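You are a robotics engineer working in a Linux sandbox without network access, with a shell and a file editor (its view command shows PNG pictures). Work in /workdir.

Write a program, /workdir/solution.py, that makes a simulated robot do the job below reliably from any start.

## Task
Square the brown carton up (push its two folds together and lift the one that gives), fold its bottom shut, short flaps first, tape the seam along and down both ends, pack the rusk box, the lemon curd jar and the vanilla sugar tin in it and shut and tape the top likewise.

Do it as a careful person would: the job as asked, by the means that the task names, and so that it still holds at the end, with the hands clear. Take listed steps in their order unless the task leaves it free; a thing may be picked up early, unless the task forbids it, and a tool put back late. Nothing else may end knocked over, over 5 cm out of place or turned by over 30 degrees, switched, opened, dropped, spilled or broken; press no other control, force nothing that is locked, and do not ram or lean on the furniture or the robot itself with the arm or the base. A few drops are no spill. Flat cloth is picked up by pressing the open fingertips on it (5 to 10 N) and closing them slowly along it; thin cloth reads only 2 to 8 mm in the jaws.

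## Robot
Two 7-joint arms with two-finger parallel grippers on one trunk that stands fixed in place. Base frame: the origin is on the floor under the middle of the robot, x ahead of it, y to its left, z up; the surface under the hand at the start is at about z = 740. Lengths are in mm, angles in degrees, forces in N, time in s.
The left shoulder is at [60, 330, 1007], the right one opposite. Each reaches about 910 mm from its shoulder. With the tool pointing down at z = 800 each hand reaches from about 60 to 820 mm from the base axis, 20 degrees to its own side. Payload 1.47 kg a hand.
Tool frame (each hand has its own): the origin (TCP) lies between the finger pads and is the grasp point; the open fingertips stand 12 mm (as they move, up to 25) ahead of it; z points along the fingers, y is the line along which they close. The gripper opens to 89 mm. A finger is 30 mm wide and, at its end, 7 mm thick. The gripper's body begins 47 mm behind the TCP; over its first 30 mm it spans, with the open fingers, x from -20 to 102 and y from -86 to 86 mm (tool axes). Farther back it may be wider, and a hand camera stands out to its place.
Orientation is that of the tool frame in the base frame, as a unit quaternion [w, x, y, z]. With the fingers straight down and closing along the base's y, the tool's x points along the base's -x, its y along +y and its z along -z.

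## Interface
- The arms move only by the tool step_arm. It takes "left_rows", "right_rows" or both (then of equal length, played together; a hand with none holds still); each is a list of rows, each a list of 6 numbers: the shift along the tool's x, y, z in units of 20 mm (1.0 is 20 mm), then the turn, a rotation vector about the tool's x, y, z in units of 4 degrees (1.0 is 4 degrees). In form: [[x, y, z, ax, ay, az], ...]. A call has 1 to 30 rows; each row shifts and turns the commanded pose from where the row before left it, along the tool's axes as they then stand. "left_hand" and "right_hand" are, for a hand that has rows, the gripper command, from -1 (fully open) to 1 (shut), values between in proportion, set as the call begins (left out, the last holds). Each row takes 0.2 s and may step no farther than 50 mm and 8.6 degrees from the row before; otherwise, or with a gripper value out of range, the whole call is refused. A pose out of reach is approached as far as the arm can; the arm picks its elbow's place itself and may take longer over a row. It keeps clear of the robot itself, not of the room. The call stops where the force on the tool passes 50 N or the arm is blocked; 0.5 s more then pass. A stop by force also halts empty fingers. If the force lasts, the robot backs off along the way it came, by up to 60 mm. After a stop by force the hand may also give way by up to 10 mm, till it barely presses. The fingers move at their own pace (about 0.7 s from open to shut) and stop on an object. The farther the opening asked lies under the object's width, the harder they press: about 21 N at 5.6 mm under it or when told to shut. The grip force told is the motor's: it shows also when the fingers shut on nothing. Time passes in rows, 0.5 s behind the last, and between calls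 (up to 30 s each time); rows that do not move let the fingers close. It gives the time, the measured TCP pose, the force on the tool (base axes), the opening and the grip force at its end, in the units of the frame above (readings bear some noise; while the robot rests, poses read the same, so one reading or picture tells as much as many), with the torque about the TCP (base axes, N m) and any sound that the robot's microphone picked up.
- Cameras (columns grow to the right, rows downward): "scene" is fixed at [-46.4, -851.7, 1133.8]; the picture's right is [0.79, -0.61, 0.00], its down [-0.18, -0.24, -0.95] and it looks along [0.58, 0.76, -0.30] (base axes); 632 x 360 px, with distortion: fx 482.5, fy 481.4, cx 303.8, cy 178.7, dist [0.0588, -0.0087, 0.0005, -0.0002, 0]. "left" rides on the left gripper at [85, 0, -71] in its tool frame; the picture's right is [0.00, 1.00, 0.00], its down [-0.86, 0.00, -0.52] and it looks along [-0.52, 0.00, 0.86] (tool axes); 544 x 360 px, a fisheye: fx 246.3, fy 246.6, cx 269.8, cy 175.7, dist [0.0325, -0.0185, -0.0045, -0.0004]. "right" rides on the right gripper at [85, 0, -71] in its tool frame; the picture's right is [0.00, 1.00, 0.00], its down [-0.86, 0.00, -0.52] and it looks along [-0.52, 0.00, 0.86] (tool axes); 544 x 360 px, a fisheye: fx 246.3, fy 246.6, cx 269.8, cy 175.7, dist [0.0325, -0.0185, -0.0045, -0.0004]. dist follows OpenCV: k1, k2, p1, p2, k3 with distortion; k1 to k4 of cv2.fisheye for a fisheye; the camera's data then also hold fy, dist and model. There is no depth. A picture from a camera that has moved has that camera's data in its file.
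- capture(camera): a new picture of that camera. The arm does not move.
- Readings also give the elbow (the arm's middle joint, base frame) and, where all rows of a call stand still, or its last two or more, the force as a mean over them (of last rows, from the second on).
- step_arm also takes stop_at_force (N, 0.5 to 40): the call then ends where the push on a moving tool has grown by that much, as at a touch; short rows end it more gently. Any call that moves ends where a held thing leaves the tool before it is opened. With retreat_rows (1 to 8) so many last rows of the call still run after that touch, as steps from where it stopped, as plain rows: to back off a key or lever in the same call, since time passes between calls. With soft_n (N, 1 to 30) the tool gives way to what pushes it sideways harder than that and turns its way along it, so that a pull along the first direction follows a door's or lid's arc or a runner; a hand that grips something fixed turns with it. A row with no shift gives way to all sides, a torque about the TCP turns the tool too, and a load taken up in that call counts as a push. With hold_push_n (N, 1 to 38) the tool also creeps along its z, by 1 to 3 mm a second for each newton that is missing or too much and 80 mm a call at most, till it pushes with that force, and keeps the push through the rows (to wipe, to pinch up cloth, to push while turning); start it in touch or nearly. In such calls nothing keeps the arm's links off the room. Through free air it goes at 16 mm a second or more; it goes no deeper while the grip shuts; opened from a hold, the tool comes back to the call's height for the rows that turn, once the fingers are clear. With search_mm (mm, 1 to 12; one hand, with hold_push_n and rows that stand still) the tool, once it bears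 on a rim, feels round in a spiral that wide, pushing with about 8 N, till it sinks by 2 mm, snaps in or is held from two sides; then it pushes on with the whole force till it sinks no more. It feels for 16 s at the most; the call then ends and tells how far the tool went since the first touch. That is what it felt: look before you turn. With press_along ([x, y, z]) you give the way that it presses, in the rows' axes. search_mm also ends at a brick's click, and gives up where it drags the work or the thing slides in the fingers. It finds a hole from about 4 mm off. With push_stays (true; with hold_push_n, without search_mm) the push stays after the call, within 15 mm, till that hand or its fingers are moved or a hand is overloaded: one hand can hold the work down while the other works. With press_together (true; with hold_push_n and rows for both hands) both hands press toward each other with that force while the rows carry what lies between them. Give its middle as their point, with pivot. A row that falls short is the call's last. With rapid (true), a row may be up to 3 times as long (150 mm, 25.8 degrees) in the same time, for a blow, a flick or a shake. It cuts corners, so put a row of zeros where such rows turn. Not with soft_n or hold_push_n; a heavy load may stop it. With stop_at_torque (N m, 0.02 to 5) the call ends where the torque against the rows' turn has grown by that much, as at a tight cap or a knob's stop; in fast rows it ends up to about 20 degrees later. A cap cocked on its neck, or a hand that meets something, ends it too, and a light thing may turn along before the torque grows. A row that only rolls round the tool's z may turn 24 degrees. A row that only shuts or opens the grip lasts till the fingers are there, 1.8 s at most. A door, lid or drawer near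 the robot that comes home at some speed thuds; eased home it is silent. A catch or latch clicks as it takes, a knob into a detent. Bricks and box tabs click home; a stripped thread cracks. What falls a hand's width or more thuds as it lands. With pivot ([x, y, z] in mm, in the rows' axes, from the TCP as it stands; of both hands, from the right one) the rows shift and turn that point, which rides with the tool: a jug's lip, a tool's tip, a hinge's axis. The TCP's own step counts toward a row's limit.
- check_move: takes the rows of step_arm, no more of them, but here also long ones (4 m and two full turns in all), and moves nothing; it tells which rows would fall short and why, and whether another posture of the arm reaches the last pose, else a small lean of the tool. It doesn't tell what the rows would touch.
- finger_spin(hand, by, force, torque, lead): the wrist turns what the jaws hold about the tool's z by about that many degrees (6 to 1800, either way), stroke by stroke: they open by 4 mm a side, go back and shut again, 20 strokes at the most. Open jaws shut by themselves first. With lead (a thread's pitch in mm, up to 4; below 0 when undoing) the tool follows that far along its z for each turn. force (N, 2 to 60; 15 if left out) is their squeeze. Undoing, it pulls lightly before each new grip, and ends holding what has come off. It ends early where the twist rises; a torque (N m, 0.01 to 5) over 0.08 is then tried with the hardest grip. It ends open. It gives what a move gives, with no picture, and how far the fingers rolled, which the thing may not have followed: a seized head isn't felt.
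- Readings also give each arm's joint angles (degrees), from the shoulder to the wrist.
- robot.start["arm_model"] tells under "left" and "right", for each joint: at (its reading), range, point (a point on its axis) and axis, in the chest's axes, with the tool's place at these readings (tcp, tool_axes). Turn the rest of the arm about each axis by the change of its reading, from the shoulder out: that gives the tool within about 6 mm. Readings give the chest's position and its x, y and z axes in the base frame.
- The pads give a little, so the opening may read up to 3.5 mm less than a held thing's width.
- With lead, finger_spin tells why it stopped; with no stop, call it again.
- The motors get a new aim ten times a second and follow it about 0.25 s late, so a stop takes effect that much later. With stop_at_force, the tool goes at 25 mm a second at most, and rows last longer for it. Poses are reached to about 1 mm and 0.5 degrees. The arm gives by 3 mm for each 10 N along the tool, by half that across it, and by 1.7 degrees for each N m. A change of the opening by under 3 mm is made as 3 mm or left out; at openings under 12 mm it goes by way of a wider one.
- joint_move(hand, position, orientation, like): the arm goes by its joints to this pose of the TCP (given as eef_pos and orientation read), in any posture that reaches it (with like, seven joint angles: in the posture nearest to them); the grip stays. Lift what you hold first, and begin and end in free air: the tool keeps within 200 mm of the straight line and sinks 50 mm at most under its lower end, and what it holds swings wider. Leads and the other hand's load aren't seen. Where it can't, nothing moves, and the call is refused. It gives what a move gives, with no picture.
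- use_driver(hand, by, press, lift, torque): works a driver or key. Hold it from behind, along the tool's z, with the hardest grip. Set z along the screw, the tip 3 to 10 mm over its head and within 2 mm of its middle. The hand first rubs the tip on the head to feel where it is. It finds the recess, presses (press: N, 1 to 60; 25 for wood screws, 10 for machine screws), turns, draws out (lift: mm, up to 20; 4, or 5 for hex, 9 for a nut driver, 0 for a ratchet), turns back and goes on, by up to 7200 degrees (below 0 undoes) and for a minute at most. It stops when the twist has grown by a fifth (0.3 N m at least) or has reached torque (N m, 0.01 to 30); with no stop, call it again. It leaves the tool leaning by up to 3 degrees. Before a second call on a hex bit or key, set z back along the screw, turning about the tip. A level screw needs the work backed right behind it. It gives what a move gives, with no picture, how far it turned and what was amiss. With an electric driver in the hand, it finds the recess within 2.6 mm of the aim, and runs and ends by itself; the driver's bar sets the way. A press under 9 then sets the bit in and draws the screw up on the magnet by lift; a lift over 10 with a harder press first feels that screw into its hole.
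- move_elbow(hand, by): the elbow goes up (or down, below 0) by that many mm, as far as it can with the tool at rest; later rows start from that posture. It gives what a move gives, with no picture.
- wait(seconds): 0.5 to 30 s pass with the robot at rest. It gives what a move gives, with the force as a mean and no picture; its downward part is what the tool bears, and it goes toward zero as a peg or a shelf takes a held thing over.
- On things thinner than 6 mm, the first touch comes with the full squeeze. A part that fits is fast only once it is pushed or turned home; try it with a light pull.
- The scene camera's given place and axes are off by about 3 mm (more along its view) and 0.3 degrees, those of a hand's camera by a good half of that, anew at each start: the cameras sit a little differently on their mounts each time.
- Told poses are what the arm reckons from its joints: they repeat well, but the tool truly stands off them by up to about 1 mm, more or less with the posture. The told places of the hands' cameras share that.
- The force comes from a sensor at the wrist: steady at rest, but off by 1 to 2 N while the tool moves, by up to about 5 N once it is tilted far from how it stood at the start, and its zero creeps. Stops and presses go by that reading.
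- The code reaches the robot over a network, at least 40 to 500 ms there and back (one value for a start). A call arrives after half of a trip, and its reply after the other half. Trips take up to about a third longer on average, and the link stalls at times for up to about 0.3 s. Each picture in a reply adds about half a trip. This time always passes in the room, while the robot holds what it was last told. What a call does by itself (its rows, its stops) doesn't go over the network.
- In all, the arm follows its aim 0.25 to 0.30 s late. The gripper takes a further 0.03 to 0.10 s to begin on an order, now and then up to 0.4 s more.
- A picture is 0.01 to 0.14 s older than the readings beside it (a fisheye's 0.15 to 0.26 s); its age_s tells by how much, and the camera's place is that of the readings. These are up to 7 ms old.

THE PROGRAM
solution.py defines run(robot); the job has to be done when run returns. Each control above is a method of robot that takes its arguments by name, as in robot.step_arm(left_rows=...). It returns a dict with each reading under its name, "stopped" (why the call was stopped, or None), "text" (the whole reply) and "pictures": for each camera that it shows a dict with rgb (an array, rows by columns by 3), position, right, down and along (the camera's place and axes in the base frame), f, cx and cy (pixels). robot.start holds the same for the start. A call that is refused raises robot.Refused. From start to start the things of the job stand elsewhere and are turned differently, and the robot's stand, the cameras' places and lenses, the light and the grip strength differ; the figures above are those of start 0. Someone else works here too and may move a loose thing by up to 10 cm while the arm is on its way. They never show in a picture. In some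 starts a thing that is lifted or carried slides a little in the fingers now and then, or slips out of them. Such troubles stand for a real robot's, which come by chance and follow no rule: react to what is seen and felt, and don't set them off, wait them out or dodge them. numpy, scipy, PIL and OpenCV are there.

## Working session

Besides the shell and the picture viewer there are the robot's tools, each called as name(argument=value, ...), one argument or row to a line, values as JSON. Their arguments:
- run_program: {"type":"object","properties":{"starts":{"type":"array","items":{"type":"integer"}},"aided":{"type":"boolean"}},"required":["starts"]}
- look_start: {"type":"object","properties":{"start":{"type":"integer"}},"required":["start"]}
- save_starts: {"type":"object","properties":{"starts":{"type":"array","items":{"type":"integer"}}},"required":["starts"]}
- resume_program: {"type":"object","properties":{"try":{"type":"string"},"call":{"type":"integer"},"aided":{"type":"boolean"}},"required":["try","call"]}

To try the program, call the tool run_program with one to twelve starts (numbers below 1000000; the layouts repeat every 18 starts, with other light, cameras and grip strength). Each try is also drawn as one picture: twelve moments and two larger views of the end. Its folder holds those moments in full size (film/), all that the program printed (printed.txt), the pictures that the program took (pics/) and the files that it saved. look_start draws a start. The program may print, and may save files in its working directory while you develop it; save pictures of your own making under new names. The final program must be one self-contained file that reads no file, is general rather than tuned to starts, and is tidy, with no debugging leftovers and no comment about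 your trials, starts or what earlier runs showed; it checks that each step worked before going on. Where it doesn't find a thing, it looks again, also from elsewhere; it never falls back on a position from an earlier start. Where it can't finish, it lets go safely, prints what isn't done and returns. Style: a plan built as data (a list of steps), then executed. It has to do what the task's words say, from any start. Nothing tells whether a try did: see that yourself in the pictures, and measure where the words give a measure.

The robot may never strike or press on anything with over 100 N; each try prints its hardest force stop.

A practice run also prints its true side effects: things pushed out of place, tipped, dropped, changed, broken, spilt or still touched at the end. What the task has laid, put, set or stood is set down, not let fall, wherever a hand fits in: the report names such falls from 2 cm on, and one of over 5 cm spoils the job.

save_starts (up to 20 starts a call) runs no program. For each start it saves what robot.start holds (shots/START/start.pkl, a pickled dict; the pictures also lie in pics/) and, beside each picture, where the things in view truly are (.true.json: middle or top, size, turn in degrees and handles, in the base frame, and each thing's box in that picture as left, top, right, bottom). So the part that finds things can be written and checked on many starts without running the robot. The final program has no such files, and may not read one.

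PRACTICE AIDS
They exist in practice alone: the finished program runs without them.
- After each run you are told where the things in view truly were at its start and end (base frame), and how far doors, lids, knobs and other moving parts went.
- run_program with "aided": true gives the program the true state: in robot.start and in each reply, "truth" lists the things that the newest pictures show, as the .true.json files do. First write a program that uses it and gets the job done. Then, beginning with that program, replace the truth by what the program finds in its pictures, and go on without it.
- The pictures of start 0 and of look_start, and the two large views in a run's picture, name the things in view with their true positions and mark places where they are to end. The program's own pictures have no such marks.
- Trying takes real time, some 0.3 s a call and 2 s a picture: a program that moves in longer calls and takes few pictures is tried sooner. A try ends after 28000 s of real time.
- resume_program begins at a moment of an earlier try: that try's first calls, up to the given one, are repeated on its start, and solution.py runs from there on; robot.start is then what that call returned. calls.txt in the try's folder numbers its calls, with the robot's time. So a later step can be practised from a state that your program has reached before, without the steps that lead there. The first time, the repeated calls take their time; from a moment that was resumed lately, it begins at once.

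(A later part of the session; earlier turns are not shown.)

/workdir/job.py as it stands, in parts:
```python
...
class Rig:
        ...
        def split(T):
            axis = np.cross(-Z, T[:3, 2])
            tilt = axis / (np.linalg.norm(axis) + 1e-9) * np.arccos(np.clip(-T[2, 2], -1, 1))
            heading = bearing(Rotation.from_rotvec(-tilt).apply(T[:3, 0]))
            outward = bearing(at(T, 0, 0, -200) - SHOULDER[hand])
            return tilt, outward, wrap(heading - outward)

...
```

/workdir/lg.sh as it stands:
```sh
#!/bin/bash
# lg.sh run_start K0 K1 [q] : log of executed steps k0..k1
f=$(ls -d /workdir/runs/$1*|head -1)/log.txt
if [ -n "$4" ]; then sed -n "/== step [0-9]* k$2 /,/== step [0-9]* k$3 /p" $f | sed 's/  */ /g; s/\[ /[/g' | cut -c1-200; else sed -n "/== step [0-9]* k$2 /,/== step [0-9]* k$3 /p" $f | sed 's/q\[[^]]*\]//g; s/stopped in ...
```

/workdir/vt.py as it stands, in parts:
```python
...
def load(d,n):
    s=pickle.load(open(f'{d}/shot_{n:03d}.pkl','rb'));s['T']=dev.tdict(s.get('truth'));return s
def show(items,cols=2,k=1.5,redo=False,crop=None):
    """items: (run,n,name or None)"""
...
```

```bash
cd /workdir; ./lg.sh 060_start15 19 26 q | cut -c1-190
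```

```text
== step 19 k19 (resume call 290) fold the short top flaps
 SEE#294 open 0.61 [419 -205 793] -96 err [-5.5 -0.4 -0.3] skew=2 long=-12 uneven=0 | btf=-12 ftf=-12 ltf=0 lw=92 rtf=-0 0.7s
 SEE#294 shorts in 0.47 [418 -208 793] -97 err [-3. -1.3 -0.8] left=98 right=87 skew=1 long=-12 uneven=0 | btf=-12 ftf=-12 ltf=0 lw=92 rtf=-0 1.6s
 #295 t685 step27 l:[436 -59 913] F[1.3 -0.4 0.2] w0 q[16 12 28 116 9 45 120] r:[403 -352 913] F[0.1 -0.1 -0.2] w0 q[-7 -20 -5 146 16 56 75] 
 #296 t687 step6 l:[432 -90 915] F[1.7 4.4 0. ] w0 q[19 16 28 112 6 45 125] r:[406 -319 917] F[-0.6 -4.6 -0.1] w0 q[-5 -21 -1 147 18 55 80] 
 #297 t694 step30 l:[425 -143 868] F[0.2 -0.4 1.3] w0 q[25 26 27 106 0 40 132] r:[412 -269 868] F[0.8 0.5 1.8] w0 q[-1 -14 4 150 23 44 83] 
 #298 t695 step6 l:[428 -128 899] F[1.4 0.2 0.2] w0 q[22 22 28 107 2 43 130] r:[410 -283 899] F[0.2 0.2 0. ] w0 q[-2 -18 2 148 20 50 83] 
 #299 t697 step5 l:[432 -82 978] F[1.2 -0.1 -0.4] w0 q[17 10 29 107 9 54 124] r:[405 -328 979] F[0.2 0. -0.1] w0 q[-7 -25 -2 140 15 66 82] 
 #300 t698 step4 l:[448 53 979] F[1.9 -0.1 -0.4] w0 q[8 -4 22 122 19 57 103] 
 #301 t702 step17 r:[354 -197 1120] F[0.1 0. 0.4] w0 q[18 -40 8 129 -2 78 31] 
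 SEE#303 shorts in 0.55 [419 -205 793] -98 err [-5.4 -0.3 -1.7] left=92 right=85 skew=-1 long=-12 uneven=0 | btf=-12 ftf=-12 ltf=61 lw=92 rtf=62 1.6s
 SEE#303 open 0.38 [417 -216 793] -96 err [6.1 -1. -0.3] skew=-10 long=-12 uneven=-0 | btf=-12 ftf=-12 ltf=61 lw=92 rtf=62 0.7s
== step 20 k20 (resume call 301) have the tape gun at hand
== step 21 k21 (resume call 301) fold the long top flaps
 #304 t707 step1 l:[448 53 978] F[1.7 -0.2 -0.1] w0 q[8 -4 22 121 19 57 103] 
 SEE#306 shorts in 0.59 [419 -205 793] -97 err [-5.4 -0.3 -1.2] left=61 right=85 skew=1 long=-12 uneven=0 | btf=-12 ftf=-12 ltf=61 lw=92 rtf=62 1.6s
 #307 t717 step30 l:[353 -32 967] F[2.1 0. -0.7] w0 q[38 -14 10 140 26 33 -89] r:[421 -266 1003] F[0.1 0.2 0.2] w89 q[15 -17 -5 127 0 75 18] 
 #308 t720 step13 l:[322 -141 960] F[2. -0.5 -0.7] w0 q[50 -2 10 132 19 21 -140] r:[443 -208 904] F[0.2 0.3 0.5] w89 q[18 0 -3 126 5 65 20] 
 #309 t723 step12 l:[326 -141 944] F[2. 0. -0.5] w0 q[50 0 10 133 20 19 -141] r:[453 -209 849] F[-0.3 0.8 3.2] w89 q[17 7 -2 128 6 57 18] 
 #310 t725 step4 l:[326 -141 940] F[2. 0. 1.3] w0 q[50 0 10 133 20 18 -142] 
 #311 t726 step3 l:[326 -141 940] F[1.2 1.3 4.2] w0 q[50 0 10 133 21 18 -142] 
 #312 t727 step3 l:[327 -141 939] F[0.7 1.8 5.5] w0 q[50 0 10 133 21 18 -142] 
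 ! hands 17 at row 16/31 
 #313 t734 step30 l:[390 -145 870] F[0.4 8.3 14.9] w0 q[64 16 -10 134 -10 -7 -115] 
 #314 t734 step1 l:[390 -145 870] F[0.4 8.3 14.9] w0 q[64 16 -10 134 -10 -7 -115] 
 #315 t736 step5 r:[444 -208 894] F[0.1 0.2 0. ] w89 q[18 1 -2 127 5 64 20] 
 #316 t739 step10 r:[543 -309 916] F[0.2 0.2 0.5] w0 q[9 15 -8 105 4 72 6] 
 #317 t744 step24 r:[438 -296 872] F[-4.4 0.3 13.9] w0 q[10 10 -7 120 5 75 7] 
 #318 t749 step21 l:[411 -230 870] F[0.7 3.3 7.5] w0 q[78 29 -22 116 -11 -2 -106] 
 #319 t751 step7 r:[464 -330 937] F[0.3 0.3 0.1] w0 q[7 10 -9 109 4 86 4] 
== step 22 k22 (resume call 319) tape the top seam and both ends
 #320 t754 step10 r:[355 -267 1056] F[0.4 0.1 0.1] w0 q[14 -47 1 144 -4 70 23] 
 SEE#322 held shut 0.45 [421 -207 793] -96 err [-3.2 2. 0.9] skew=1 | btf=90 ftf=88 ltf=90 lw=92 rtf=90 0.3s
 #323 t759 step14 r:[589 -654 994] F[0.1 0.1 -0.1] w0 q[-4 24 -38 89 27 63 -54] 
 #324 t760 move0 r:[589 -654 994] F[0.3 0.2 0.1] w0 q[-14 22 -25 89 21 62 -50] 
 SEE#326 tape gun 0.82 [846 -665 770] 4 err [0.8 2.8 0.1] | 0.1s
 SEE#326 upturned tape gun 0.62 [843 -601 770] 4 err [1.8 -34.4 -0.3] | 0.1s
 #327 t765 step10 r:[648 -645 784] F[0. 0.2 0. ] w44 q[-32 40 1 101 94 24 -121] 
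 #328 t768 step12 r:[648 -647 768] F[-0.3 -0.3 2.4] w44 q[-32 42 1 100 96 24 -123] stopped in row 12 (right hand): the force on the tool changed by as much as was asked; the
 #329 t769 step1 r:[648 -646 768] F[-1.7 0.4 4.1] w22 q[-32 42 1 100 96 25 -123] 
 #332 t772 step5 r:[647 -645 802] F[0.3 0.1 -4.1] w22 q[-32 37 0 103 92 25 -119] 
 ! hands 62 at row 38/42 gun-left 24 at 30
 #333 t779 step30 r:[444 -318 1070] F[0.5 0. -4. ] w22 q[6 10 -11 88 10 116 -3] 
 #334 t782 step12 r:[441 -62 1063] F[0.3 0. -4.2] w22 q[20 22 1 76 27 113 25] 
 #335 t784 step9 l:[411 -231 870] F[-0.9 4.1 10.5] w0 q[79 29 -23 116 -11 -3 -106] r:[430 -62 983] F[0.1 0.3 -4. ] w22 q[24 24 -2 86 26 105 22] 
 #338 t788 step8 r:[435 -78 986] F[0.2 2. -3.8] w22 q[22 24 -3 86 25 107 21] 
 #339 t789 step4 r:[434 -83 986] F[0.7 4.1 -3.9] w22 q[22 23 -3 87 26 106 20] 
 #340 t790 step4 r:[434 -87 986] F[0.9 5.7 -3.5] w22 q[22 23 -3 88 26 106 19] 
 #341 t792 step3 r:[433 -88 986] F[1. 6.4 -3.6] w22 q[21 23 -3 88 26 106 19] 
 ! hands 35 at row 2/27 gun-left 20 at 24
 #342 t798 step27 r:[432 -104 1056] F[0.2 1.5 -2.1] w22 q[19 20 -3 80 26 116 22] 
 ! hands 39 at row 0/3 gun-left 19 at 0
 #343 t799 step3 r:[432 -106 1056] F[0.2 3.1 0.1] w22 q[19 20 -3 81 26 116 21] 
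 ! hands 38 at row 0/3 gun-left 20 at 0
 #344 t800 step3 r:[432 -106 1055] F[0.1 2.9 3.4] w22 q[19 20 -3 81 26 116 21] 
 ! hands 38 at row 0/3 gun-left 21 at 0
 #345 t802 step3 r:[432 -107 1055] F[0.1 3. 5.4] w22 q[19 20 -3 81 26 116 21] 
 ! hands 35 at row 0/13 gun-left 17 at 4
 #346 t805 step13 l:[357 -172 871] F[-0.5 5.7 12.7] w0 q[107 24 -48 134 -13 -10 -97] 
 ! hands 72 at row 0/50 gun-left 14 at 16
 #347 t811 step30 r:[410 -312 1038] F[-0.2 1.5 8. ] w22 q[-1 13 -13 96 22 120 -19] 
 #348 t816 step20 r:[395 -442 998] F[0.1 1.1 2.3] w22 q[-18 28 -16 88 21 129 -50] 
 #349 t821 step22 r:[391 -475 973] F[0.2 0.5 -3.8] w22 q[-19 32 -19 85 18 128 -54] 
 #350 t823 step5 r:[393 -467 974] F[-0.6 -2.3 -3.2] w22 q[-18 31 -19 86 19 127 -53] 
 #351 t824 step4 r:[393 -464 974] F[-1.2 -5.3 -2.3] w22 q[-17 30 -19 87 19 126 -52] 
 #352 t825 step3 r:[393 -463 974] F[-1.5 -6.9 -1.7] w22 q[-17 30 -19 88 19 126 -52] 
 #353 t829 step14 r:[393 -462 926] F[-0.7 -6.2 -1.9] w22 q[-17 33 -19 91 19 120 -54] 
 #354 t831 step9 r:[398 -427 955] F[-1.2 -12.9 1.6] w22 q[-9 23 -19 97 16 115 -39] 
 #355 t833 step5 r:[400 -414 965] F[-0.1 -18.1 7.5] w22 q[-6 20 -19 98 14 114 -33] 
== step 23 k23 (resume call 355) put the tape gun down
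 #356 t838 step21 r:[398 -426 1044] F[0. 0.5 -3.8] w22 q[-4 16 -19 89 8 123 -24] 
 #357 t841 step10 l:[376 -44 982] F[2.5 0.2 -1.6] w0 q[175 25 -124 142 55 23 -171] 
 #358 t847 step30 r:[648 -648 805] F[0.6 0.3 -3.8] w22 q[-32 37 0 102 90 26 -117] 
 #361 t852 step12 r:[649 -648 768] F[-0.1 0.5 -2.4] w22 q[-32 42 1 100 94 26 -122] stopped in row 12 (right hand): the force on the tool changed by as much as was asked; the
 #362 t853 step1 r:[649 -648 769] F[1.1 0.2 1.9] w44 q[-32 42 1 100 94 26 -122] 
 #363 t854 step2 r:[648 -647 838] F[-0.1 0.1 0.4] w44 q[-31 33 -1 104 85 27 -111] 
== step 24 k24 (resume call 363) have the tape gun out of the way
== step 25 k25 (resume call 363) check the tape on the top
 #364 t855 step3 l:[380 -12 984] F[2.2 0.1 -1.5] w0 q[176 30 -129 145 58 28 -176] 
TROUBLE the left hand fell short by 71 mm and 1 degrees | [1110, 706, 273, 59, 242] allow a turn about the tool's z of: [0.0, -360.0] chest position: [0.1, -0.0, 1006.8] chest axes: [[1.0, 0
 TRUE [497.0, -218.0, 792.0] -96.0 90 btf=90 bw=88 ftf=90 ltf=90 lw=92 rtf=90 rw=92 lemon curd jar:[405.0, -274.0, 770.0]64.0,0 vanilla sugar tin:[419.0, -135.0, 767.0]159.0,0 red tape gun:[
 TRUE [497.0, -218.0, 792.0] -96.0 90 btf=90 bw=88 ftf=90 ltf=90 lw=92 rtf=90 rw=92 lemon curd jar:[405.0, -274.0, 770.0]64.0,0 vanilla sugar tin:[419.0, -135.0, 767.0]159.0,0 red tape gun:[
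Could not check the tape on the top: the left hand fell short by 71 mm and 1 degrees.
 #367 t858 step9 l:[375 -5 1000] F[2.3 0.2 -1.6] w0 q[176 34 -131 145 57 32 -175] r:[636 -648 999] F[0.1 0.1 -0.1] w44 q[-27 16 -8 105 60 34 -84] 
 #368 t864 step26 l:[400 500 1033] F[0.2 -0.4 0. ] w0 q[90 34 -130 124 26 80 -50] 
 #369 t865 move0 l:[400 500 1032] F[0. 0.2 0. ] w0 q[121 22 -152 126 10 74 -36] 
 #370 t868 step14 r:[399 -499 1028] F[0. 0.3 0.3] w44 q[-22 -20 -4 127 -2 73 -25] 
== step 25 k26 (resume call 370) check the tape on the top
```

```bash
cd /workdir; cat arms.py; cat dry.py; cat kin.py
```

```text
"""arms.py run : least distance between the arms' links in the logged states"""
import sys,re,pickle,numpy as np,kin
st=pickle.load(open('/workdir/shots/0/start.pkl','rb'));A={h[0]:kin.Arm(st,h) for h in('left','right')}
def chain(h,q):
    T,P,ax=A[h].fk(np.array(q,float));W=T[:3,3]-270*T[:3,2];e=P[3].copy()
    pts=[np.array([60,330*(1 if h=='l' else -1),1007.]),e,P[5],W,T[:3,3]-100*T[:3,2]]
    return np.vstack([np.linspace(a,b,12) for a,b in zip(pts,pts[1:])])
if __name__=='__main__':
  for run in sys.argv[1:]:
    import glob
    q={};step=''
    for l in open(glob.glob(f'/workdir/runs/{run}*/log.txt')[0]):
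        if l.startswith('=='): step=l.strip()[3:60]
        for h,v in re.findall(r'([lr]):\[[^q]*q\[([^\]]*)\]',l): q[h]=[int(x) for x in v.split()]
        if len(q)==2 and l.startswith('  #'):
            D=np.linalg.norm(chain('l',q['l'])[:,None]-chain('r',q['r'])[None],axis=-1);i,j=np.unravel_index(D.argmin(),D.shape)
            if D.min()<190: print(run,step,l.split()[0],round(D.min()),'L',round(i/12,1),'R',round(j/12,1))
"""kinematic dry run of the plan on the 18 layouts: clearances and reach (dev only)"""
import sys,pickle,traceback
sys.path.insert(0,'/workdir')
import numpy as np,job as J,clear,lay,kin,dev
from job import *
def boxdist(P,T,half):
    Q=abs(at(inv(T),P))-half
    return (np.linalg.norm(np.maximum(Q,0),axis=1)+np.minimum(Q.max(1),0)).min()
class Fake:
    class Refused(Exception): pass
    def __init__(s,n):
        s.start=pickle.load(open(f'/workdir/shots/{n}/start.pkl','rb'));s.T=lay.things(n);s.tag=''
        c=s.T['brown carton']['centre']
        s.T.setdefault('red tape gun',dict(centre=[460,c[1]-380,770],yaw=5))
        s.T.setdefault('carton leaflet',dict(centre=[c[0]+300,c[1]+200,873],yaw=-90))
class DryView:
    def __init__(s,job,w=0): s.job=job
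    def find(s,sought,guess,reach,swing):
        job=s.job;T=job.rig.robot.T;n=sought.name;pose=guess;score=1;fig={k:v[0] for k,v in sought.figures.items()}
        if n in GOODS:
            c=T[n];pose=frame(*c['centre'][:2],BOARD,c['yaw'])
            if reach==170 and job.last_packed==n: pose=guess
        elif n=='flat' and job.flat is None: c=T['brown carton'];pose=frame(*c['centre'][:2],TABLE,c['yaw'])
        elif n=='tape gun' and job.gun is None: c=T['red tape gun'];pose=frame(*c['centre'][:2],GUN_LEVEL,c['yaw'])@shift(141.5,-50.5,0)
        elif n in('upturned tape gun','half open','ajar') or n=='shut' and 'long' in job.now: score=0
        elif n=='spread flaps': score=0
        elif n=='spread': score=1 if job.spread else 0
        elif n=="open": score=0 if job.spread or "short" in job.now and job.rig.aim["left"][2,3]<1100 and job.rig.width("left")<5 else 1.2
        return Fit(n,pose,fig,score)
def twist(h,T,q):
    axis=np.cross(-Z,T[:3,2]);tilt=axis/(np.linalg.norm(axis)+1e-9)*np.arccos(np.clip(-T[2,2],-1,1))
    t=-SIDE[h]*(bearing(Rotation.from_rotvec(-tilt).apply(T[:3,0]))-bearing(at(T,0,0,-200)-SHOULDER[h]))
    q=q.copy();q[6]+=wrap(t-q[6]);return q
def links(h,T,swivel):
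    S=SHOULDER[h];W=at(T,0,0,-270);d=np.linalg.norm(W-S);a=(W-S)/d;l1,l2=298,min(425,max(400,d-290));p=(d*d+l1*l1-l2*l2)/2/d
    up=unit(Z-a*a[2]);E=S+p*a+np.sqrt(max(l1*l1-p*p,0))*(cos(swivel)*up+sin(swivel)*np.cross(a,up))
    pts=[S,E,W,at(T,0,0,-100)];return np.vstack([np.linspace(a,b,12) for a,b in zip(pts,pts[1:])])
def armgap(T):
    return min(np.linalg.norm(links('left',T['left'],-s)[:,None]-links('right',T['right'],s)[None],axis=-1).min() for s in (-15,0))
def dry(n,plan,only=None):
    R=Fake(n);job=J.Job(R);rig=job.rig;rig.picture=lambda h:job;J.View=DryView;job.spread=False;job.last_packed=None;bend=job.bend_long_flaps
    def bent(a,b,c): bend(a,b,c);job.spread=b<-50
    job.bend_long_flaps=bent;rig.reading=dict(R.start)
    arms={h:kin.Arm(R.start,h) for h in HANDS};q={h:arms[h].q0.copy() for h in HANDS};W={h:89 for h in HANDS}
    rig.tool=lambda h:rig.aim[h];rig.joints=lambda h:q[h];rig.width=lambda h:W[h];rig.force=lambda h:np.zeros(3);rig.torque=lambda h:np.zeros(3)
    J.require=lambda c,m:None
    job.feel=lambda hand,place,d,o,w,f,g=0:(rig.move(**{hand:shift(o*(job.box[:3,:3]@d))@place}),o)[1]
    worst={};st=dict(step='',rows=0,travel=False);tr=rig.travel
    def travel(*a,**k):
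        st['travel']=True
        try: return tr(*a,**k)
        finally: st['travel']=False
    rig.travel=travel
    def note(kind,val,limit):
        if val<limit:
            f=[x for x in traceback.extract_stack() if x.filename.endswith('job.py') and x.name not in('move','travel','play','grip')]
            key=(st['step'],kind,f[-1].name+':'+str(f[-1].lineno) if f else '');worst[key]=min(worst.get(key,1e9),val)
    L=R.T['carton leaflet'];LT=frame(*L['centre'][:2],740,L['yaw'])@shift(0,-96,0)@turn(X,-27)@shift(0,0,148)
    def play(paths,grips,**o):
        cnt=len(next(iter(paths.values())));st['rows']+=cnt+3*(1+cnt//30);W.update(grips)
        for k in [*range(1,cnt,2),cnt-1]:
            T={h:paths[h][k] if h in paths else rig.aim[h] for h in HANDS}
            note('hands',clear.hands(T['left'],W['left'],T['right'],W['right']),12)
            note('arms',armgap(T),150)
            for h in paths:
                P=at(T[h],clear.outline(int(W[h]/5)*5))
                if h=='right' and job.in_hand is not None:
                    G=at(T['right']@inv(job.in_hand),clear.GUN);P=np.vstack([P,G])
                    note('gun-left',clear.tree(int(W['left']/5)*5).query(at(inv(T['left']),G))[0].min(),12)
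                q[h]=twist(h,T[h],q[h]);R_=np.linalg.norm(at(T[h],0,0,-270)-SHOULDER[h])
                note(h+' reach',700-R_,0);note(h+' near',R_-275,0)
                note(h+' j7',158-abs(q[h][6]),0)
                note(h+' table',P[:,2].min()-740,-9 if 'tape' in st['step'] or 'gun' in st['step'] else -.5);note(h+' leaflet',boxdist(P,LT,[210,3,150]),20)
                for name,G in job.goods.items():
                    if name not in st['step'] and name not in job.packed: note(h+' '+name,boxdist(P,G@shift(0,0,21),np.array(GOODS[name])/2*[.9,.9,1]),6)
                if job.gun is not None and job.in_hand is None and 'gun' not in st['step'] and 'tape' not in st['step']:
                    note(h+' gun',clear.tree(int(W[h]/5)*5).query(at(inv(T[h])@job.gun,clear.GUN))[0].min(),15)
                if (st['travel'] or job.in_hand is not None and h=='right' and cnt>55) and job.box is not None and k<cnt-4 and k>3:
                    z=job.box[2,3]-740;half=[END,ON_FLAPS,FACE] if abs(z-FACE)<1 else [END,FACE,ON_BOTTOM if st.get('shut') else ON_FLAPS]
                    note(h+' box',boxdist(P,job.box,half),8)
        for h in paths: rig.aim[h]=paths[h][-1]
        return False
    rig.play=play;rig.tuck_elbow=lambda h:None;rig.release=lambda h,w:W.update({h:w});rig.take=lambda h,w,o,n:(W.update({h:w}),setattr(job,'last_packed',n))
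    for i,s in enumerate(plan):
        nm=s.action.__name__;job.now=nm;st['step']=f'{i} {nm} '+' '.join(a for a in s.arguments if isinstance(a,str));st['shut']=nm in('lay_tape','leave_tape','check_tape','return_gun','withdraw') or s.arguments[:1]==('shut',)
        try: s.action(job,*s.arguments)
        except Trouble as e: print(n,st['step'],'TROUBLE',e,[x.lineno for x in traceback.extract_tb(e.__traceback__)],[rig.aim[h][:3,3].round() for h in HANDS],[q[h].round() for h in HANDS]);break
    return worst,st['rows']*.2,job
if __name__=='__main__':
    allw={}
    for n in [int(a) for a in sys.argv[1:]] or range(18):
        w,t,job=dry(n,J.PLAN);print(n,job.spot[:2,3].round(),f'{t:.0f}s',end=' | ',flush=True)
        for k,v in w.items(): allw.setdefault(k,[]).append((round(v),n))
    print()
    for k,v in sorted(allw.items(),key=lambda x:int(x[0][0].split()[0]))[:70]: print(*k,sep=' | ',end=' ');print(len(v),sorted(v)[:4])
from core import *
class Arm:
    def __init__(s,start,h):
        m=start['arm_model'][h];s.h=h
        C=shift(start['chest position']);C[:3,:3]=np.array(start['chest axes']).T
        s.q0=np.array(m['at']);s.lim=np.array(m['range']);s.pt=at(C,np.array(m['point']));s.ax=np.array(m['axis'])@C[:3,:3].T
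        s.ax/=np.linalg.norm(s.ax,axis=1)[:,None]
        T=shift(m['tcp']);T[:3,:3]=Rot.from_matrix(np.array(m['tool_axes']).T).as_matrix();s.T0=C@T
        s.K=[np.cross(np.eye(3),a) for a in s.ax]
    def fk(s,q):
        R=np.eye(3);t=np.zeros(3);P=np.zeros((7,3));A=np.zeros((7,3))
        for i,a in enumerate(np.radians(q-s.q0)):
            P[i]=R@s.pt[i]+t;A[i]=R@s.ax[i];K=s.K[i]
            R=R@(np.eye(3)+np.sin(a)*K+(1-np.cos(a))*K@K);t=P[i]-R@s.pt[i]
        M=shift(t);M[:3,:3]=R
        return M@s.T0,P,A
    def ik(s,T,q,it=60,lift=0):
        q=np.array(q,float)
        for k in range(it):
            F,P,A=s.fk(q)
            e=np.r_[(T[:3,3]-F[:3,3])/300,Rot.from_matrix(T[:3,:3]@F[:3,:3].T).as_rotvec()]
            if np.linalg.norm(e)<1e-3 and (not lift or k>it-10): break
            J=np.vstack([np.cross(A,F[:3,3]-P).T/300,A.T])
            Ji=J.T@np.linalg.inv(J@J.T+1e-3*np.eye(6));d=Ji@e
            if lift and k<=it-10:
                gz=np.r_[np.cross(A[:3],P[3]-P[:3])[:,2]/300,np.zeros(4)];d+=(np.eye(7)-Ji@J)@gz*lift
            d*=min(1,0.3/np.abs(d).max())
            q=np.clip(q+np.degrees(d),s.lim[:,0]+2,s.lim[:,1]-2)
        return q,gap(s.fk(q)[0],T)
```

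```bash
cd /workdir; python -c "
import pickle
s=pickle.load(open('shots/0/start.pkl','rb'));print(s['arm_model']['left']['range'])"; ./lg.sh 060_start17 0 11 q | grep -v SEE | grep -n 'r:' | sed 's/l:\[[^q]*q\[[^]]*\]//; s/F\[[^]]*\]//' | cut -c1-100 | awk 'NR%2==0' | head -70
```

```text
[[-175.0, 175.0], [-116.0, 118.0], [-175.0, 175.0], [-3.0, 181.0], [-175.0, 175.0], [-95.0, 178.0], [-175.0, 175.0]]
6: #14 t30 step8 r:[309 -478 994]  w89 q[-25 -50 -8 156 -2 61 -17] 
8: #20 t40 step5 r:[368 -498 770]  w50 q[-22 2 -7 154 0 24 -18] 
10: #22 t47 step21 r:[648 -548 770]  w22 q[-19 44 -2 86 1 50 -26] 
12: #24 t50 step2 r:[648 -548 830]  w45 q[-19 38 -2 85 1 56 -26] 
15: #26 t56 move0 r:[293 -162 1040]  w45 q[25 -49 13 147 2 71 37] 
17: #30 t68 step7  r:[352 -295 776]  w0 q[17 -9 -12 164 -4 24 12] 
19: #32 t74 step4  r:[451 -343 824]  w0 q[14 -1 -16 144 0 36 -2] 
23: #37 t88 step17  r:[449 -418 764]  w60 q[24 12 -32 145 -14 24 -85] 
26: #40 t97 step16  r:[449 -406 802]  w60 q[25 4 -33 145 -15 32 -83] 
28: #42 t105 step24  r:[449 -300 903]  w60 q[29 -11 -24 139 -6 51 -81] 
30: #44 t114 step7  r:[448 -432 882]  w60 q[24 -8 -38 139 -7 48 -99] 
32: #46 t119 step14 r:[448 -406 800]  w60 q[14 20 -42 130 49 66 -151] 
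34: #48 t128 step30  r:[450 -304 907]  w61 q[21 -7 -31 137 31 59 -118] 
37: #51 t142 step20 r:[450 -148 875]  w59 q[29 0 -4 133 0 47 -64] 
39: #53 t145 step5 r:[452 -143 874]  w60 q[30 1 -4 133 0 47 -64] 
41: #55 t153 step2 r:[451 -246 917]  w60 q[23 -11 -14 138 6 52 -84] 
43: #57 t160 step18 r:[386 -128 1146]  w59 q[11 -28 18 116 2 78 29] 
46: #63 t173 step16  r:[448 -323 857]  w45 q[21 16 -53 144 80 84 -25] 
48: #65 t178 step10  r:[450 -289 856]  w45 q[25 12 -51 147 83 80 -24] 
50: #67 t187 step30  r:[448 -313 882]  w45 q[17 34 -48 114 58 111 65] 
52: #69 t190 step4  r:[446 -314 866]  w45 q[15 38 -46 112 58 112 66] 
55: #72 t200 step25 r:[363 -163 1195]  w45 q[44 -30 -6 110 -13 90 45] 
59: #79 t215 step6  r:[409 -281 989]  w0 q[22 -28 -20 140 6 63 100] 
61: #81 t225 step10  r:[414 -246 972]  w0 q[24 -25 -17 142 8 58 103] 
64: #84 t234 step17 r:[360 -158 1193]  w0 q[45 -30 -5 110 -13 90 48] 
68: #90 t252 step13  r:[452 -172 977]  w89 q[44 -1 -25 115 5 77 26] 
76: #97 t271 step5 r:[451 -172 966]  w89 q[43 -1 -24 116 6 75 25] 
78: #99 t279 step21 r:[446 -259 947]  w0 q[39 7 -33 112 9 87 10] 
82: #102 t290 step10 r:[362 -230 1129]  w0 q[42 -41 -11 128 -17 82 41] 
84: #106 t298 move0 r:[587 -553 994]  w0 q[118 -12 -140 104 -2 54 -28] 
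86: #110 t306 move0 r:[647 -545 784]  w44 q[128 -45 -162 114 -60 -23 16] 
88: #112 t311 step1 r:[646 -545 768]  w22 q[125 -47 -158 116 -51 -22 5] 
90: #116 t321 step30 r:[407 -394 1103]  w0 q[90 -25 -88 91 -6 117 16] stopped in row 23 (right hand)
93: TRUE [361.0, -149.0, 866.0] -104.0 90 bBf=82 btf=2 bw=88 fBf=87 ftf=-0 lBf=90 lw=92 rBf=90 rtf=0
97: #121 t333 step8 r:[401 -500 1030]  w0 q[50 -44 -56 123 -36 86 6] 
100: #123 t337 step8 r:[287 -384 993]  w0 q[3 -69 -14 162 -13 72 -1] 
102: #127 t344 step8 r:[312 -343 1035]  w0 q[2 -60 -4 154 -3 73 0] 
104: #131 t350 move0 r:[263 -423 1074]  w0 q[-27 -63 -3 147 4 83 -28] 
106: #137 t361 step8 r:[254 -398 994]  w0 q[-26 -74 0 164 6 77 -26] 
108: #141 t368 move0 r:[236 -278 994]  w0 q[16 -81 4 165 0 82 17] 
111: TRUE [363.0, -149.0, 866.0] -103.0 90 bBf=52 btf=1 bw=89 fBf=53 ftf=0 lBf=88 lw=91 rBf=88 rtf=0
115: #148 t379 step14 r:[400 -499 1031]  w0 q[13 -24 -33 126 -13 75 -14] 
118: #150 t385 move0 r:[270 -187 994]  w0 q[42 -53 2 156 -11 71 65] 
121: TRUE [363.0, -149.0, 866.0] -103.0 90 bBf=52 btf=1 bw=89 fBf=53 ftf=0 lBf=88 lw=91 rBf=88 rtf=0
124: #158 t394 step2  r:[247 -245 1009]  w0 q[40 -68 -1 158 -14 82 60] 
127: #161 t403 move0 r:[401 -499 1030]  w0 q[11 -23 -32 126 -12 74 -16] 
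```

```bash
cd /workdir; cat > post.py <<'E'
"""post.py runs : odd postures"""
import sys,re,glob
for f in sorted(sum((glob.glob(f'/workdir/runs/{r}*/log.txt') for r in sys.argv[1:]),[])):
    seen={};step=''
    for l in open(f):
        if l.startswith('=='): step=l.split()[2]
        for h,v in re.findall(r'([lr]):\[[^q]*q\[([^\]]*)\]',l):
            q=[int(x) for x in v.split()]
            for k,lim in((0,120),(2,100),(4,130),(6,162)):
                if abs(q[k])>lim: seen.setdefault(f'{h}{k+1}',{}).setdefault(step,q[k])
    print(f.split('/')[3],{k:list(v) for k,v in seen.items()})
E
python post.py 058 059 060
```

```text
058_start0 {'l3': ['3'], 'l7': ['11'], 'l5': ['13']}
058_start16 {'l5': ['4']}
058_start2 {'l5': ['4', '12', '13'], 'l7': ['11'], 'r3': ['13', '14', '15'], 'r1': ['13', '14']}
058_start4 {'l5': ['4', '12', '13']}
058_start5 {'r1': ['0', '1'], 'r3': ['0', '1'], 'l5': ['4', '12', '13']}
058_start9 {'l5': ['4', '12', '13'], 'r3': ['13', '14', '15', '16'], 'r1': ['13', '14', '15', '16']}
059_start10 {'l5': ['4', '13'], 'l7': ['11']}
059_start11 {'l5': ['4', '13'], 'l7': ['9', '11']}
059_start12 {'r7': ['3'], 'r3': ['4', '5', '7', '8', '9'], 'l5': ['4', '13'], 'r1': ['4', '5', '7', '8', '9'], 'l3': ['15', '16'], 'l1': ['16']}
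059_start13 {'r7': ['3'], 'l5': ['4', '13'], 'l7': ['11']}
059_start7 {'l5': ['4', '12', '13']}
059_start8 {'l5': ['4', '13']}
060_start1 {'l5': ['4', '13'], 'l7': ['11']}
060_start14 {'l5': ['4', '13']}
060_start15 {'l5': ['4', '13'], 'l7': ['11', '23', '25'], 'r3': ['13', '14', '15', '16'], 'r1': ['13', '14', '15', '16'], 'l1': ['23', '25'], 'l3': ['23', '25', '27']}
060_start17 {'r7': ['3'], 'l5': ['4'], 'r3': ['8'], 'r1': ['8']}
060_start3 {'l5': ['4', '13']}
060_start6 {'l5': ['4', '13'], 'r5': ['22'], 'l1': ['23', '25', '27'], 'l3': ['23', '25', '27'], 'l7': ['23']}
```

```bash
cd /workdir; grep -H -B2 -A2 "TROUBLE the .* hand lost" runs/0[45]*/log.txt runs/060*/log.txt | sed 's/runs.//; s/.log.txt//; s/q\[[^]]*\]//g; s/  */ /g' | grep -v "^--" | grep -v SEE | awk '/TROUBLE/{next} /TRUE/{sub(/TRUE.*(red tape gun|rusk)/,"T &"); n=index($0,"rusk box"); if(!n) n=index($0,"lemon"); if(!n) n=index($0,"red tape"); print substr($0,1,12), substr($0,n,170); next} {print substr($0,1,150)}'
```

```text
059_start7- ! hands 63 at row 38/42 gun-left 23 at 30
059_start7- #178 t495 step30 r:[ 442 -408 1049] F[0.5 0.2 0. ] w0 stopped in row 20 (right hand): the held thing left the tool; the commanded pose is 
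059_start7-  rusk box:[342.0, 163.0, 770.0]156.0,0 lemon curd jar:[392.0, 238.0, 772.0]153.0,0 vanilla sugar tin:[415.0, 327.0, 770.0]153.0,0 red tape gun:[396.0, -395.0, 769.0]-31.0,
059_start7-  rusk box:[342.0, 163.0, 770.0]156.0,0 lemon curd jar:[392.0, 238.0, 772.0]153.0,0 vanilla sugar tin:[415.0, 327.0, 770.0]153.0,0
060_start17- #115 t315 step5 r:[ 645 -546 802] F[ 0.4 -1.7 -6.1] w22 
060_start17- #116 t321 step30 r:[ 407 -394 1103] F[-0.2 0.5 0.5] w0 stopped in row 23 (right hand): the held thing left the tool; the commanded pose i
060_start17- rusk box:[431.0, 275.0, 770.0]30.0,0 lemon curd jar:[464.0, 190.0, 772.0]27.0,0 vanilla sugar tin:[523.0, 119.0, 770.0]27.0,0 red tape gun:[347.0, -304.0, 767.0]-19.0,176
060_start17- rusk box:[431.0, 275.0, 770.0]30.0,0 lemon curd jar:[464.0, 190.0, 772.0]27.0,0 vanilla sugar tin:[523.0, 119.0, 770.0]27.0,0 red tape gun:[347.0, -304.0, 767.0]-19.0,176
060_start6- #352 t853 step10 l:[384 -10 984] F[-0.1 0.6 0.2] w0 
060_start6- #353 t859 step28 r:[ 646 -468 836] F[-0.5 0.9 -0.5] w0 stopped in row 27 (right hand): the held thing left the tool; the commanded pose is
060_start6-  red tape gun:[658.0, -492.0, 769.0]-15.0,0
060_start6-  red tape gun:[658.0, -492.0, 769.0]-15.0,0
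```

```bash
cd /workdir; cat tmp/t6.py; cat vt.py; ls runs/045*/ | head -30; ls runs/060_start3 | tr '\n' ' '; df -h /workdir | tail -1
```

```text
import sys;sys.path.insert(0,'/workdir')
from vt import *
import os
def tool_of(pic):
    R=np.column_stack([pic[a] for a in('right','down','along')]);R0=np.column_stack([[0,1,0],[-.857,0,-.515],[-.515,0,.857]])
    T=np.eye(4);T[:3,:3]=R@np.linalg.inv(R0);T[:3,3]=pic['position']-T[:3,:3]@CAMERA;return T
S=Sought('held',lambda rise=0,pitch=0: gun_outline(1,rise,pitch),{},(-190,33,14),8,.5)
for run in sorted(os.listdir('runs')):
    if not run.startswith(('058','059','060')): continue
    o=[]
    for s in shots([run],lambda s:s['cam']=='right' and 20<s['pic']['w']<42 and 'tape' in s['tag'] and 'check' not in s['tag']):
        G=tool_of(s['pic'])@inv(CARRY_GRIP);f=View(s['pic'],22).find(S,G,24,8)
        d=at(inv(G)@f.pose,HUB)-HUB
        o.append(f"{s['n']}:{f.score:.2f} {d[0]:.0f},{d[1]:.0f}")
    print(run[2]+run[9:],*o,sep=' | ')
"""vision tests on saved shots"""
import sys,glob,pickle,time,functools
import numpy as np,cv2,cam,dev,lay
from PIL import Image,ImageDraw
from job import *
def W(pic): return pic.get('w',0)
def shots(runs,f):
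    for run in runs:
        for p in sorted(glob.glob(f'/workdir/runs/{run}*/shot_*.pkl')):
            s=pickle.load(open(p,'rb'))
            if s['cam']!='scene' and f(s): s['run']=p.split('/')[-2];s['T']=dev.tdict(s.get('truth'));yield s
def draw(pic,outline,fit,text='',k=2):
    im=Image.fromarray(pic['rgb']).resize((544*k,360*k),Image.BICUBIC);d=ImageDraw.Draw(im)
    P=np.concatenate(outline(**fit.figures));uv=cam.project(pic,at(fit.pose,P[...,:3]))
    s=View(pic,W(pic)).support(P,fit.pose,np.zeros((1,3)),3,1.5)[0]
    for q,w in zip(uv,s):
        for u,v in q: d.ellipse([(u+.5)*k-1.2,(v+.5)*k-1.2,(u+.5)*k+1.2,(v+.5)*k+1.2],fill=(0,255,0) if w>.5 else (255,255,0) if w>.3 else (255,0,255))
    d.text((3,3),text,fill='yellow');return im
def sheet(ims,cols,crop=None):
    if crop: ims=[i.crop(crop) for i in ims]
    w,h=ims[0].size;o=Image.new('RGB',(w*cols,h*((len(ims)+cols-1)//cols)))
    for k,i in enumerate(ims): o.paste(i,(k%cols*w,k//cols*h))
    o.save('/workdir/tmp/v.png')
def err(true,fit,period=360): return np.r_[at(inv(true),fit.pose[:3,3])[:2],wrap(yaw_of(fit.pose)-yaw_of(true),period)]
K={"taped on side":"on side","bottom up":"open","bottom short":"shorts in","top short":"shorts in","shut":"held","taped bottom up":"shut"}
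def box_true(s):
    c=s["T"]["brown carton"];up=45<c["tilt"]<135;z=c["centre"][2] if up else TABLE+FACE
    F=frame(*c["centre"][:2],z+(1.3 if z<800 else 0),-97+wrap(c["yaw"]+97,180))
    if up: return F@shift(0,76.6*(1 if z>830 else -1),0)
    return F
def gun_true(c): return frame(*c['centre'][:2],GUN_LEVEL,c['yaw'])@shift(141.5,-50.5,0)
def sought_of(name,args):
    if name=='tape': return TAPE[args[0]]
    if name in CARTON: return CARTON[name]
    if name in WARES: return WARES[name]
    return [g for g in GUN.values() if g.name==name][0]
def finds(run):
    d=glob.glob(f'/workdir/runs/{run}*')[0];out=[]
    with open(d+'/finds.pkl','rb') as o:
        while True:
            try: n,name,args,guess,reach,swing,f=pickle.load(o)
            except EOFError: break
            out.append(dict(n=n,name=name,args=args,guess=guess,reach=reach,swing=swing,fit=Fit(*f),dir=d))
    return out
def load(d,n):
    s=pickle.load(open(f'{d}/shot_{n:03d}.pkl','rb'));s['T']=dev.tdict(s.get('truth'));return s
def show(items,cols=2,k=1.5,redo=False,crop=None):
    """items: (run,n,name or None)"""
    ims=[]
    for run,n,name in items:
        d=glob.glob(f'/workdir/runs/{run}*')[0];s=load(d,n)
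        F=[f for f in finds(run) if f['n']==n and f['name']==name]
        if not F:
            im=Image.fromarray(s['pic']['rgb']).resize((1088,720),Image.BICUBIC);ImageDraw.Draw(im).text((3,3),f'{run} {n}',fill='yellow')
        else:
            f=F[-1];so=sought_of(f['name'],f['args']);fit=View(s['pic'],W(s['pic'])).find(so,f['guess'],f['reach'],f['swing']) if redo else f['fit']
            im=draw(s['pic'],so.outline,fit,f'{run} {n} {name} {fit.score:.2f}')
        if crop: im=im.crop(crop)
        ims.append(im.resize((int(im.width*k/2),int(im.height*k/2)),Image.LANCZOS))
    sheet(ims,cols)
calls.txt
film
film.png
pics
printed.txt
shot_080.pkl
shot_082.pkl
shot_107.pkl
shot_109.pkl
shot_111.pkl
shot_113.pkl
shot_115.pkl
shot_118.pkl
shot_119.pkl
shot_124.pkl
shot_125.pkl
shot_126.pkl
solution.py
states.pkl
calls.txt film film.png finds.pkl log.txt pics printed.txt shot_004.pkl shot_006.pkl shot_008.pkl shot_011.pkl shot_013.pkl shot_017.pkl shot_020.pkl shot_029.pkl shot_037.pkl shot_063.pkl shot_066.pkl shot_079.pkl shot_083.pkl shot_092.pkl shot_094.pkl shot_110.pkl shot_113.pkl shot_119.pkl shot_125.pkl shot_146.pkl shot_153.pkl shot_157.pkl shot_159.pkl shot_163.pkl shot_174.pkl shot_176.pkl shot_189.pkl shot_192.pkl shot_202.pkl shot_205.pkl shot_210.pkl shot_213.pkl shot_226.pkl shot_228.pkl shot_232.pkl shot_237.pkl shot_250.pkl shot_252.pkl shot_257.pkl shot_262.pkl shot_273.pkl shot_275.pkl shot_284.pkl shot_287.pkl shot_296.pkl shot_299.pkl shot_314.pkl shot_317.pkl shot_322.pkl shot_328.pkl shot_351.pkl shot_359.pkl shot_362.pkl shot_364.pkl shot_367.pkl shot_370.pkl solution.py states.pkl /dev/vda        252G  3.4G   78G   5% /
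```

```bash
cd /workdir; python tmp/t6.py | tail -8; python -c "
from vt import *
show([('060_start3',113,None),('060_start3',119,None),('060_start17',122,'upturned tape gun'),('060_start17',125,'upturned tape gun')],2,1.2)" 2>&1 | tail -1; grep SEE runs/060_start17/log.txt | grep gun | cut -c1-90 | sed -n 6,16p
```

```text
97 | 116:0.39 2,1 | 122:0.49 2,1 | 146:0.37 2,1 | 176:0.41 3,2 | 229:0.38 3,1 | 235:0.49 3,0 | 255:0.41 3,1
98 | 120:0.43 1,0 | 126:0.50 1,1 | 146:0.42 1,-0
01 | 114:0.30 3,1 | 120:0.49 2,1 | 145:0.27 0,1 | 348:0.29 4,-0 | 354:0.31 3,-0 | 374:0.25 -1,1 | 113:0.32 -1,2 | 119:0.46 -1,1 | 141:0.33 2,1 | 315:0.34 0,2 | 321:0.38 4,1 | 341:0.35 4,1 | 120:0.47 -0,3 | 126:0.50 1,2 | 148:0.47 1,2 | 331:0.47 -1,4 | 337:0.48 1,2 | 360:0.47 -0,3 | 114:0.42 -0,3
014 | 113:0.32 -1,2 | 119:0.46 -1,1 | 141:0.33 2,1 | 315:0.34 0,2 | 321:0.38 4,1 | 341:0.35 4,1
015 | 120:0.47 -0,3 | 126:0.50 1,2 | 148:0.47 1,2 | 331:0.47 -1,4 | 337:0.48 1,2 | 360:0.47 -0,3
017 | 114:0.42 -0,3
03 | 119:0.41 -0,4 | 125:0.49 1,4 | 146:0.44 3,2 | 322:0.41 0,5 | 328:0.49 0,4 | 351:0.43 -0,4
06 | 119:0.47 -2,2 | 125:0.49 -1,1 | 147:0.47 -2,2 | 327:0.46 -2,3 | 333:0.48 0,2
FileNotFoundError: [Errno 2] No such file or directory: '/workdir/runs/060_start17/shot_122.pkl'
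   SEE#108 upturned tape gun 0.67 [ 840 -497  770] 5  |  0.1s
   SEE#126 tape gun 0.30 [ 447 -373  770] -23 err [-24.7  17.9  -3.8] |  0.1s
   SEE#126 upturned tape gun 0.30 [ 560 -367  770] -17 err [ 80.1 -40.3   1.9] |  0.0s
   SEE#126 tape gun 0.35 [ 428 -430  770] -36 err [-24.2 -41.9 -17.1] |  0.2s
   SEE#126 upturned tape gun 0.39 [ 154 -326  770] 167 err [-317.  -134.7 -174.5] |  0.1s
   SEE#129 tape gun 0.34 [ 453 -362  770] -21 err [-22.6  29.8  -1.7] |  0.1s
   SEE#129 upturned tape gun 0.28 [ 559 -374  770] -19 err [ 81.3 -47.7   0.4] |  0.0s
   SEE#129 tape gun 0.34 [ 453 -362  770] -21 err [-22.6  29.8  -1.7] |  0.2s
   SEE#129 upturned tape gun 0.42 [ 153 -308  770] 162 err [-323.6 -117.9 -179.3] |  0.1s
   SEE#133 tape gun 0.27 [ 450 -369  770] -21 err [-22.5  22.5  -1.9] |  0.1s
   SEE#133 upturned tape gun 0.29 [ 561 -361  770] -16 err [ 79.9 -34.9   3.3] |  0.0s
```

```bash
cd /workdir; grep SEE runs/060_start17/log.txt | grep "upturned" | cut -c1-90 | awk '$5>0.5'; python -c "
from vt import *
show([('060_start3',119,None),('060_start3',125,None),('060_start17',126,None),('060_start17',133,None)],2,1.2)" 2>&1 | tail -1
```

```text
   SEE#16 upturned tape gun 0.66 [ 567 -502  770] -11 err [  0.5 -32.2   0.1] |  0.1s
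   SEE#108 upturned tape gun 0.67 [ 840 -497  770] 5  |  0.1s
   SEE#143 upturned tape gun 0.68 [ 501 -300  770] -19 err [3.3 3.4 0.1] |  0.1s
   SEE#152 upturned tape gun 0.72 [ 502 -300  770] -20 err [ 3.8  3.5 -0.8] |  0.1s
   SEE#155 upturned tape gun 0.66 [ 498 -301  770] -20 err [ 0.4  1.  -0.6] |  0.1s
   SEE#165 upturned tape gun 0.72 [ 502 -300  770] -20 err [ 4.   3.5 -0.8] |  0.1s
   SEE#168 upturned tape gun 0.67 [ 502 -300  770] -19 err [4.2 3.6 0. ] |  0.1s
   SEE#178 upturned tape gun 0.73 [ 502 -300  770] -20 err [ 4.1  3.5 -0.9] |  0.1s
   SEE#181 upturned tape gun 0.66 [ 503 -300  770] -19 err [4.3 4.  0.1] |  0.1s
   SEE#191 upturned tape gun 0.73 [ 502 -301  770] -20 err [ 4.   3.1 -1. ] |  0.1s
   SEE#194 upturned tape gun 0.68 [ 502 -299  770] -19 err [3.1 4.9 0.2] |  0.1s
```

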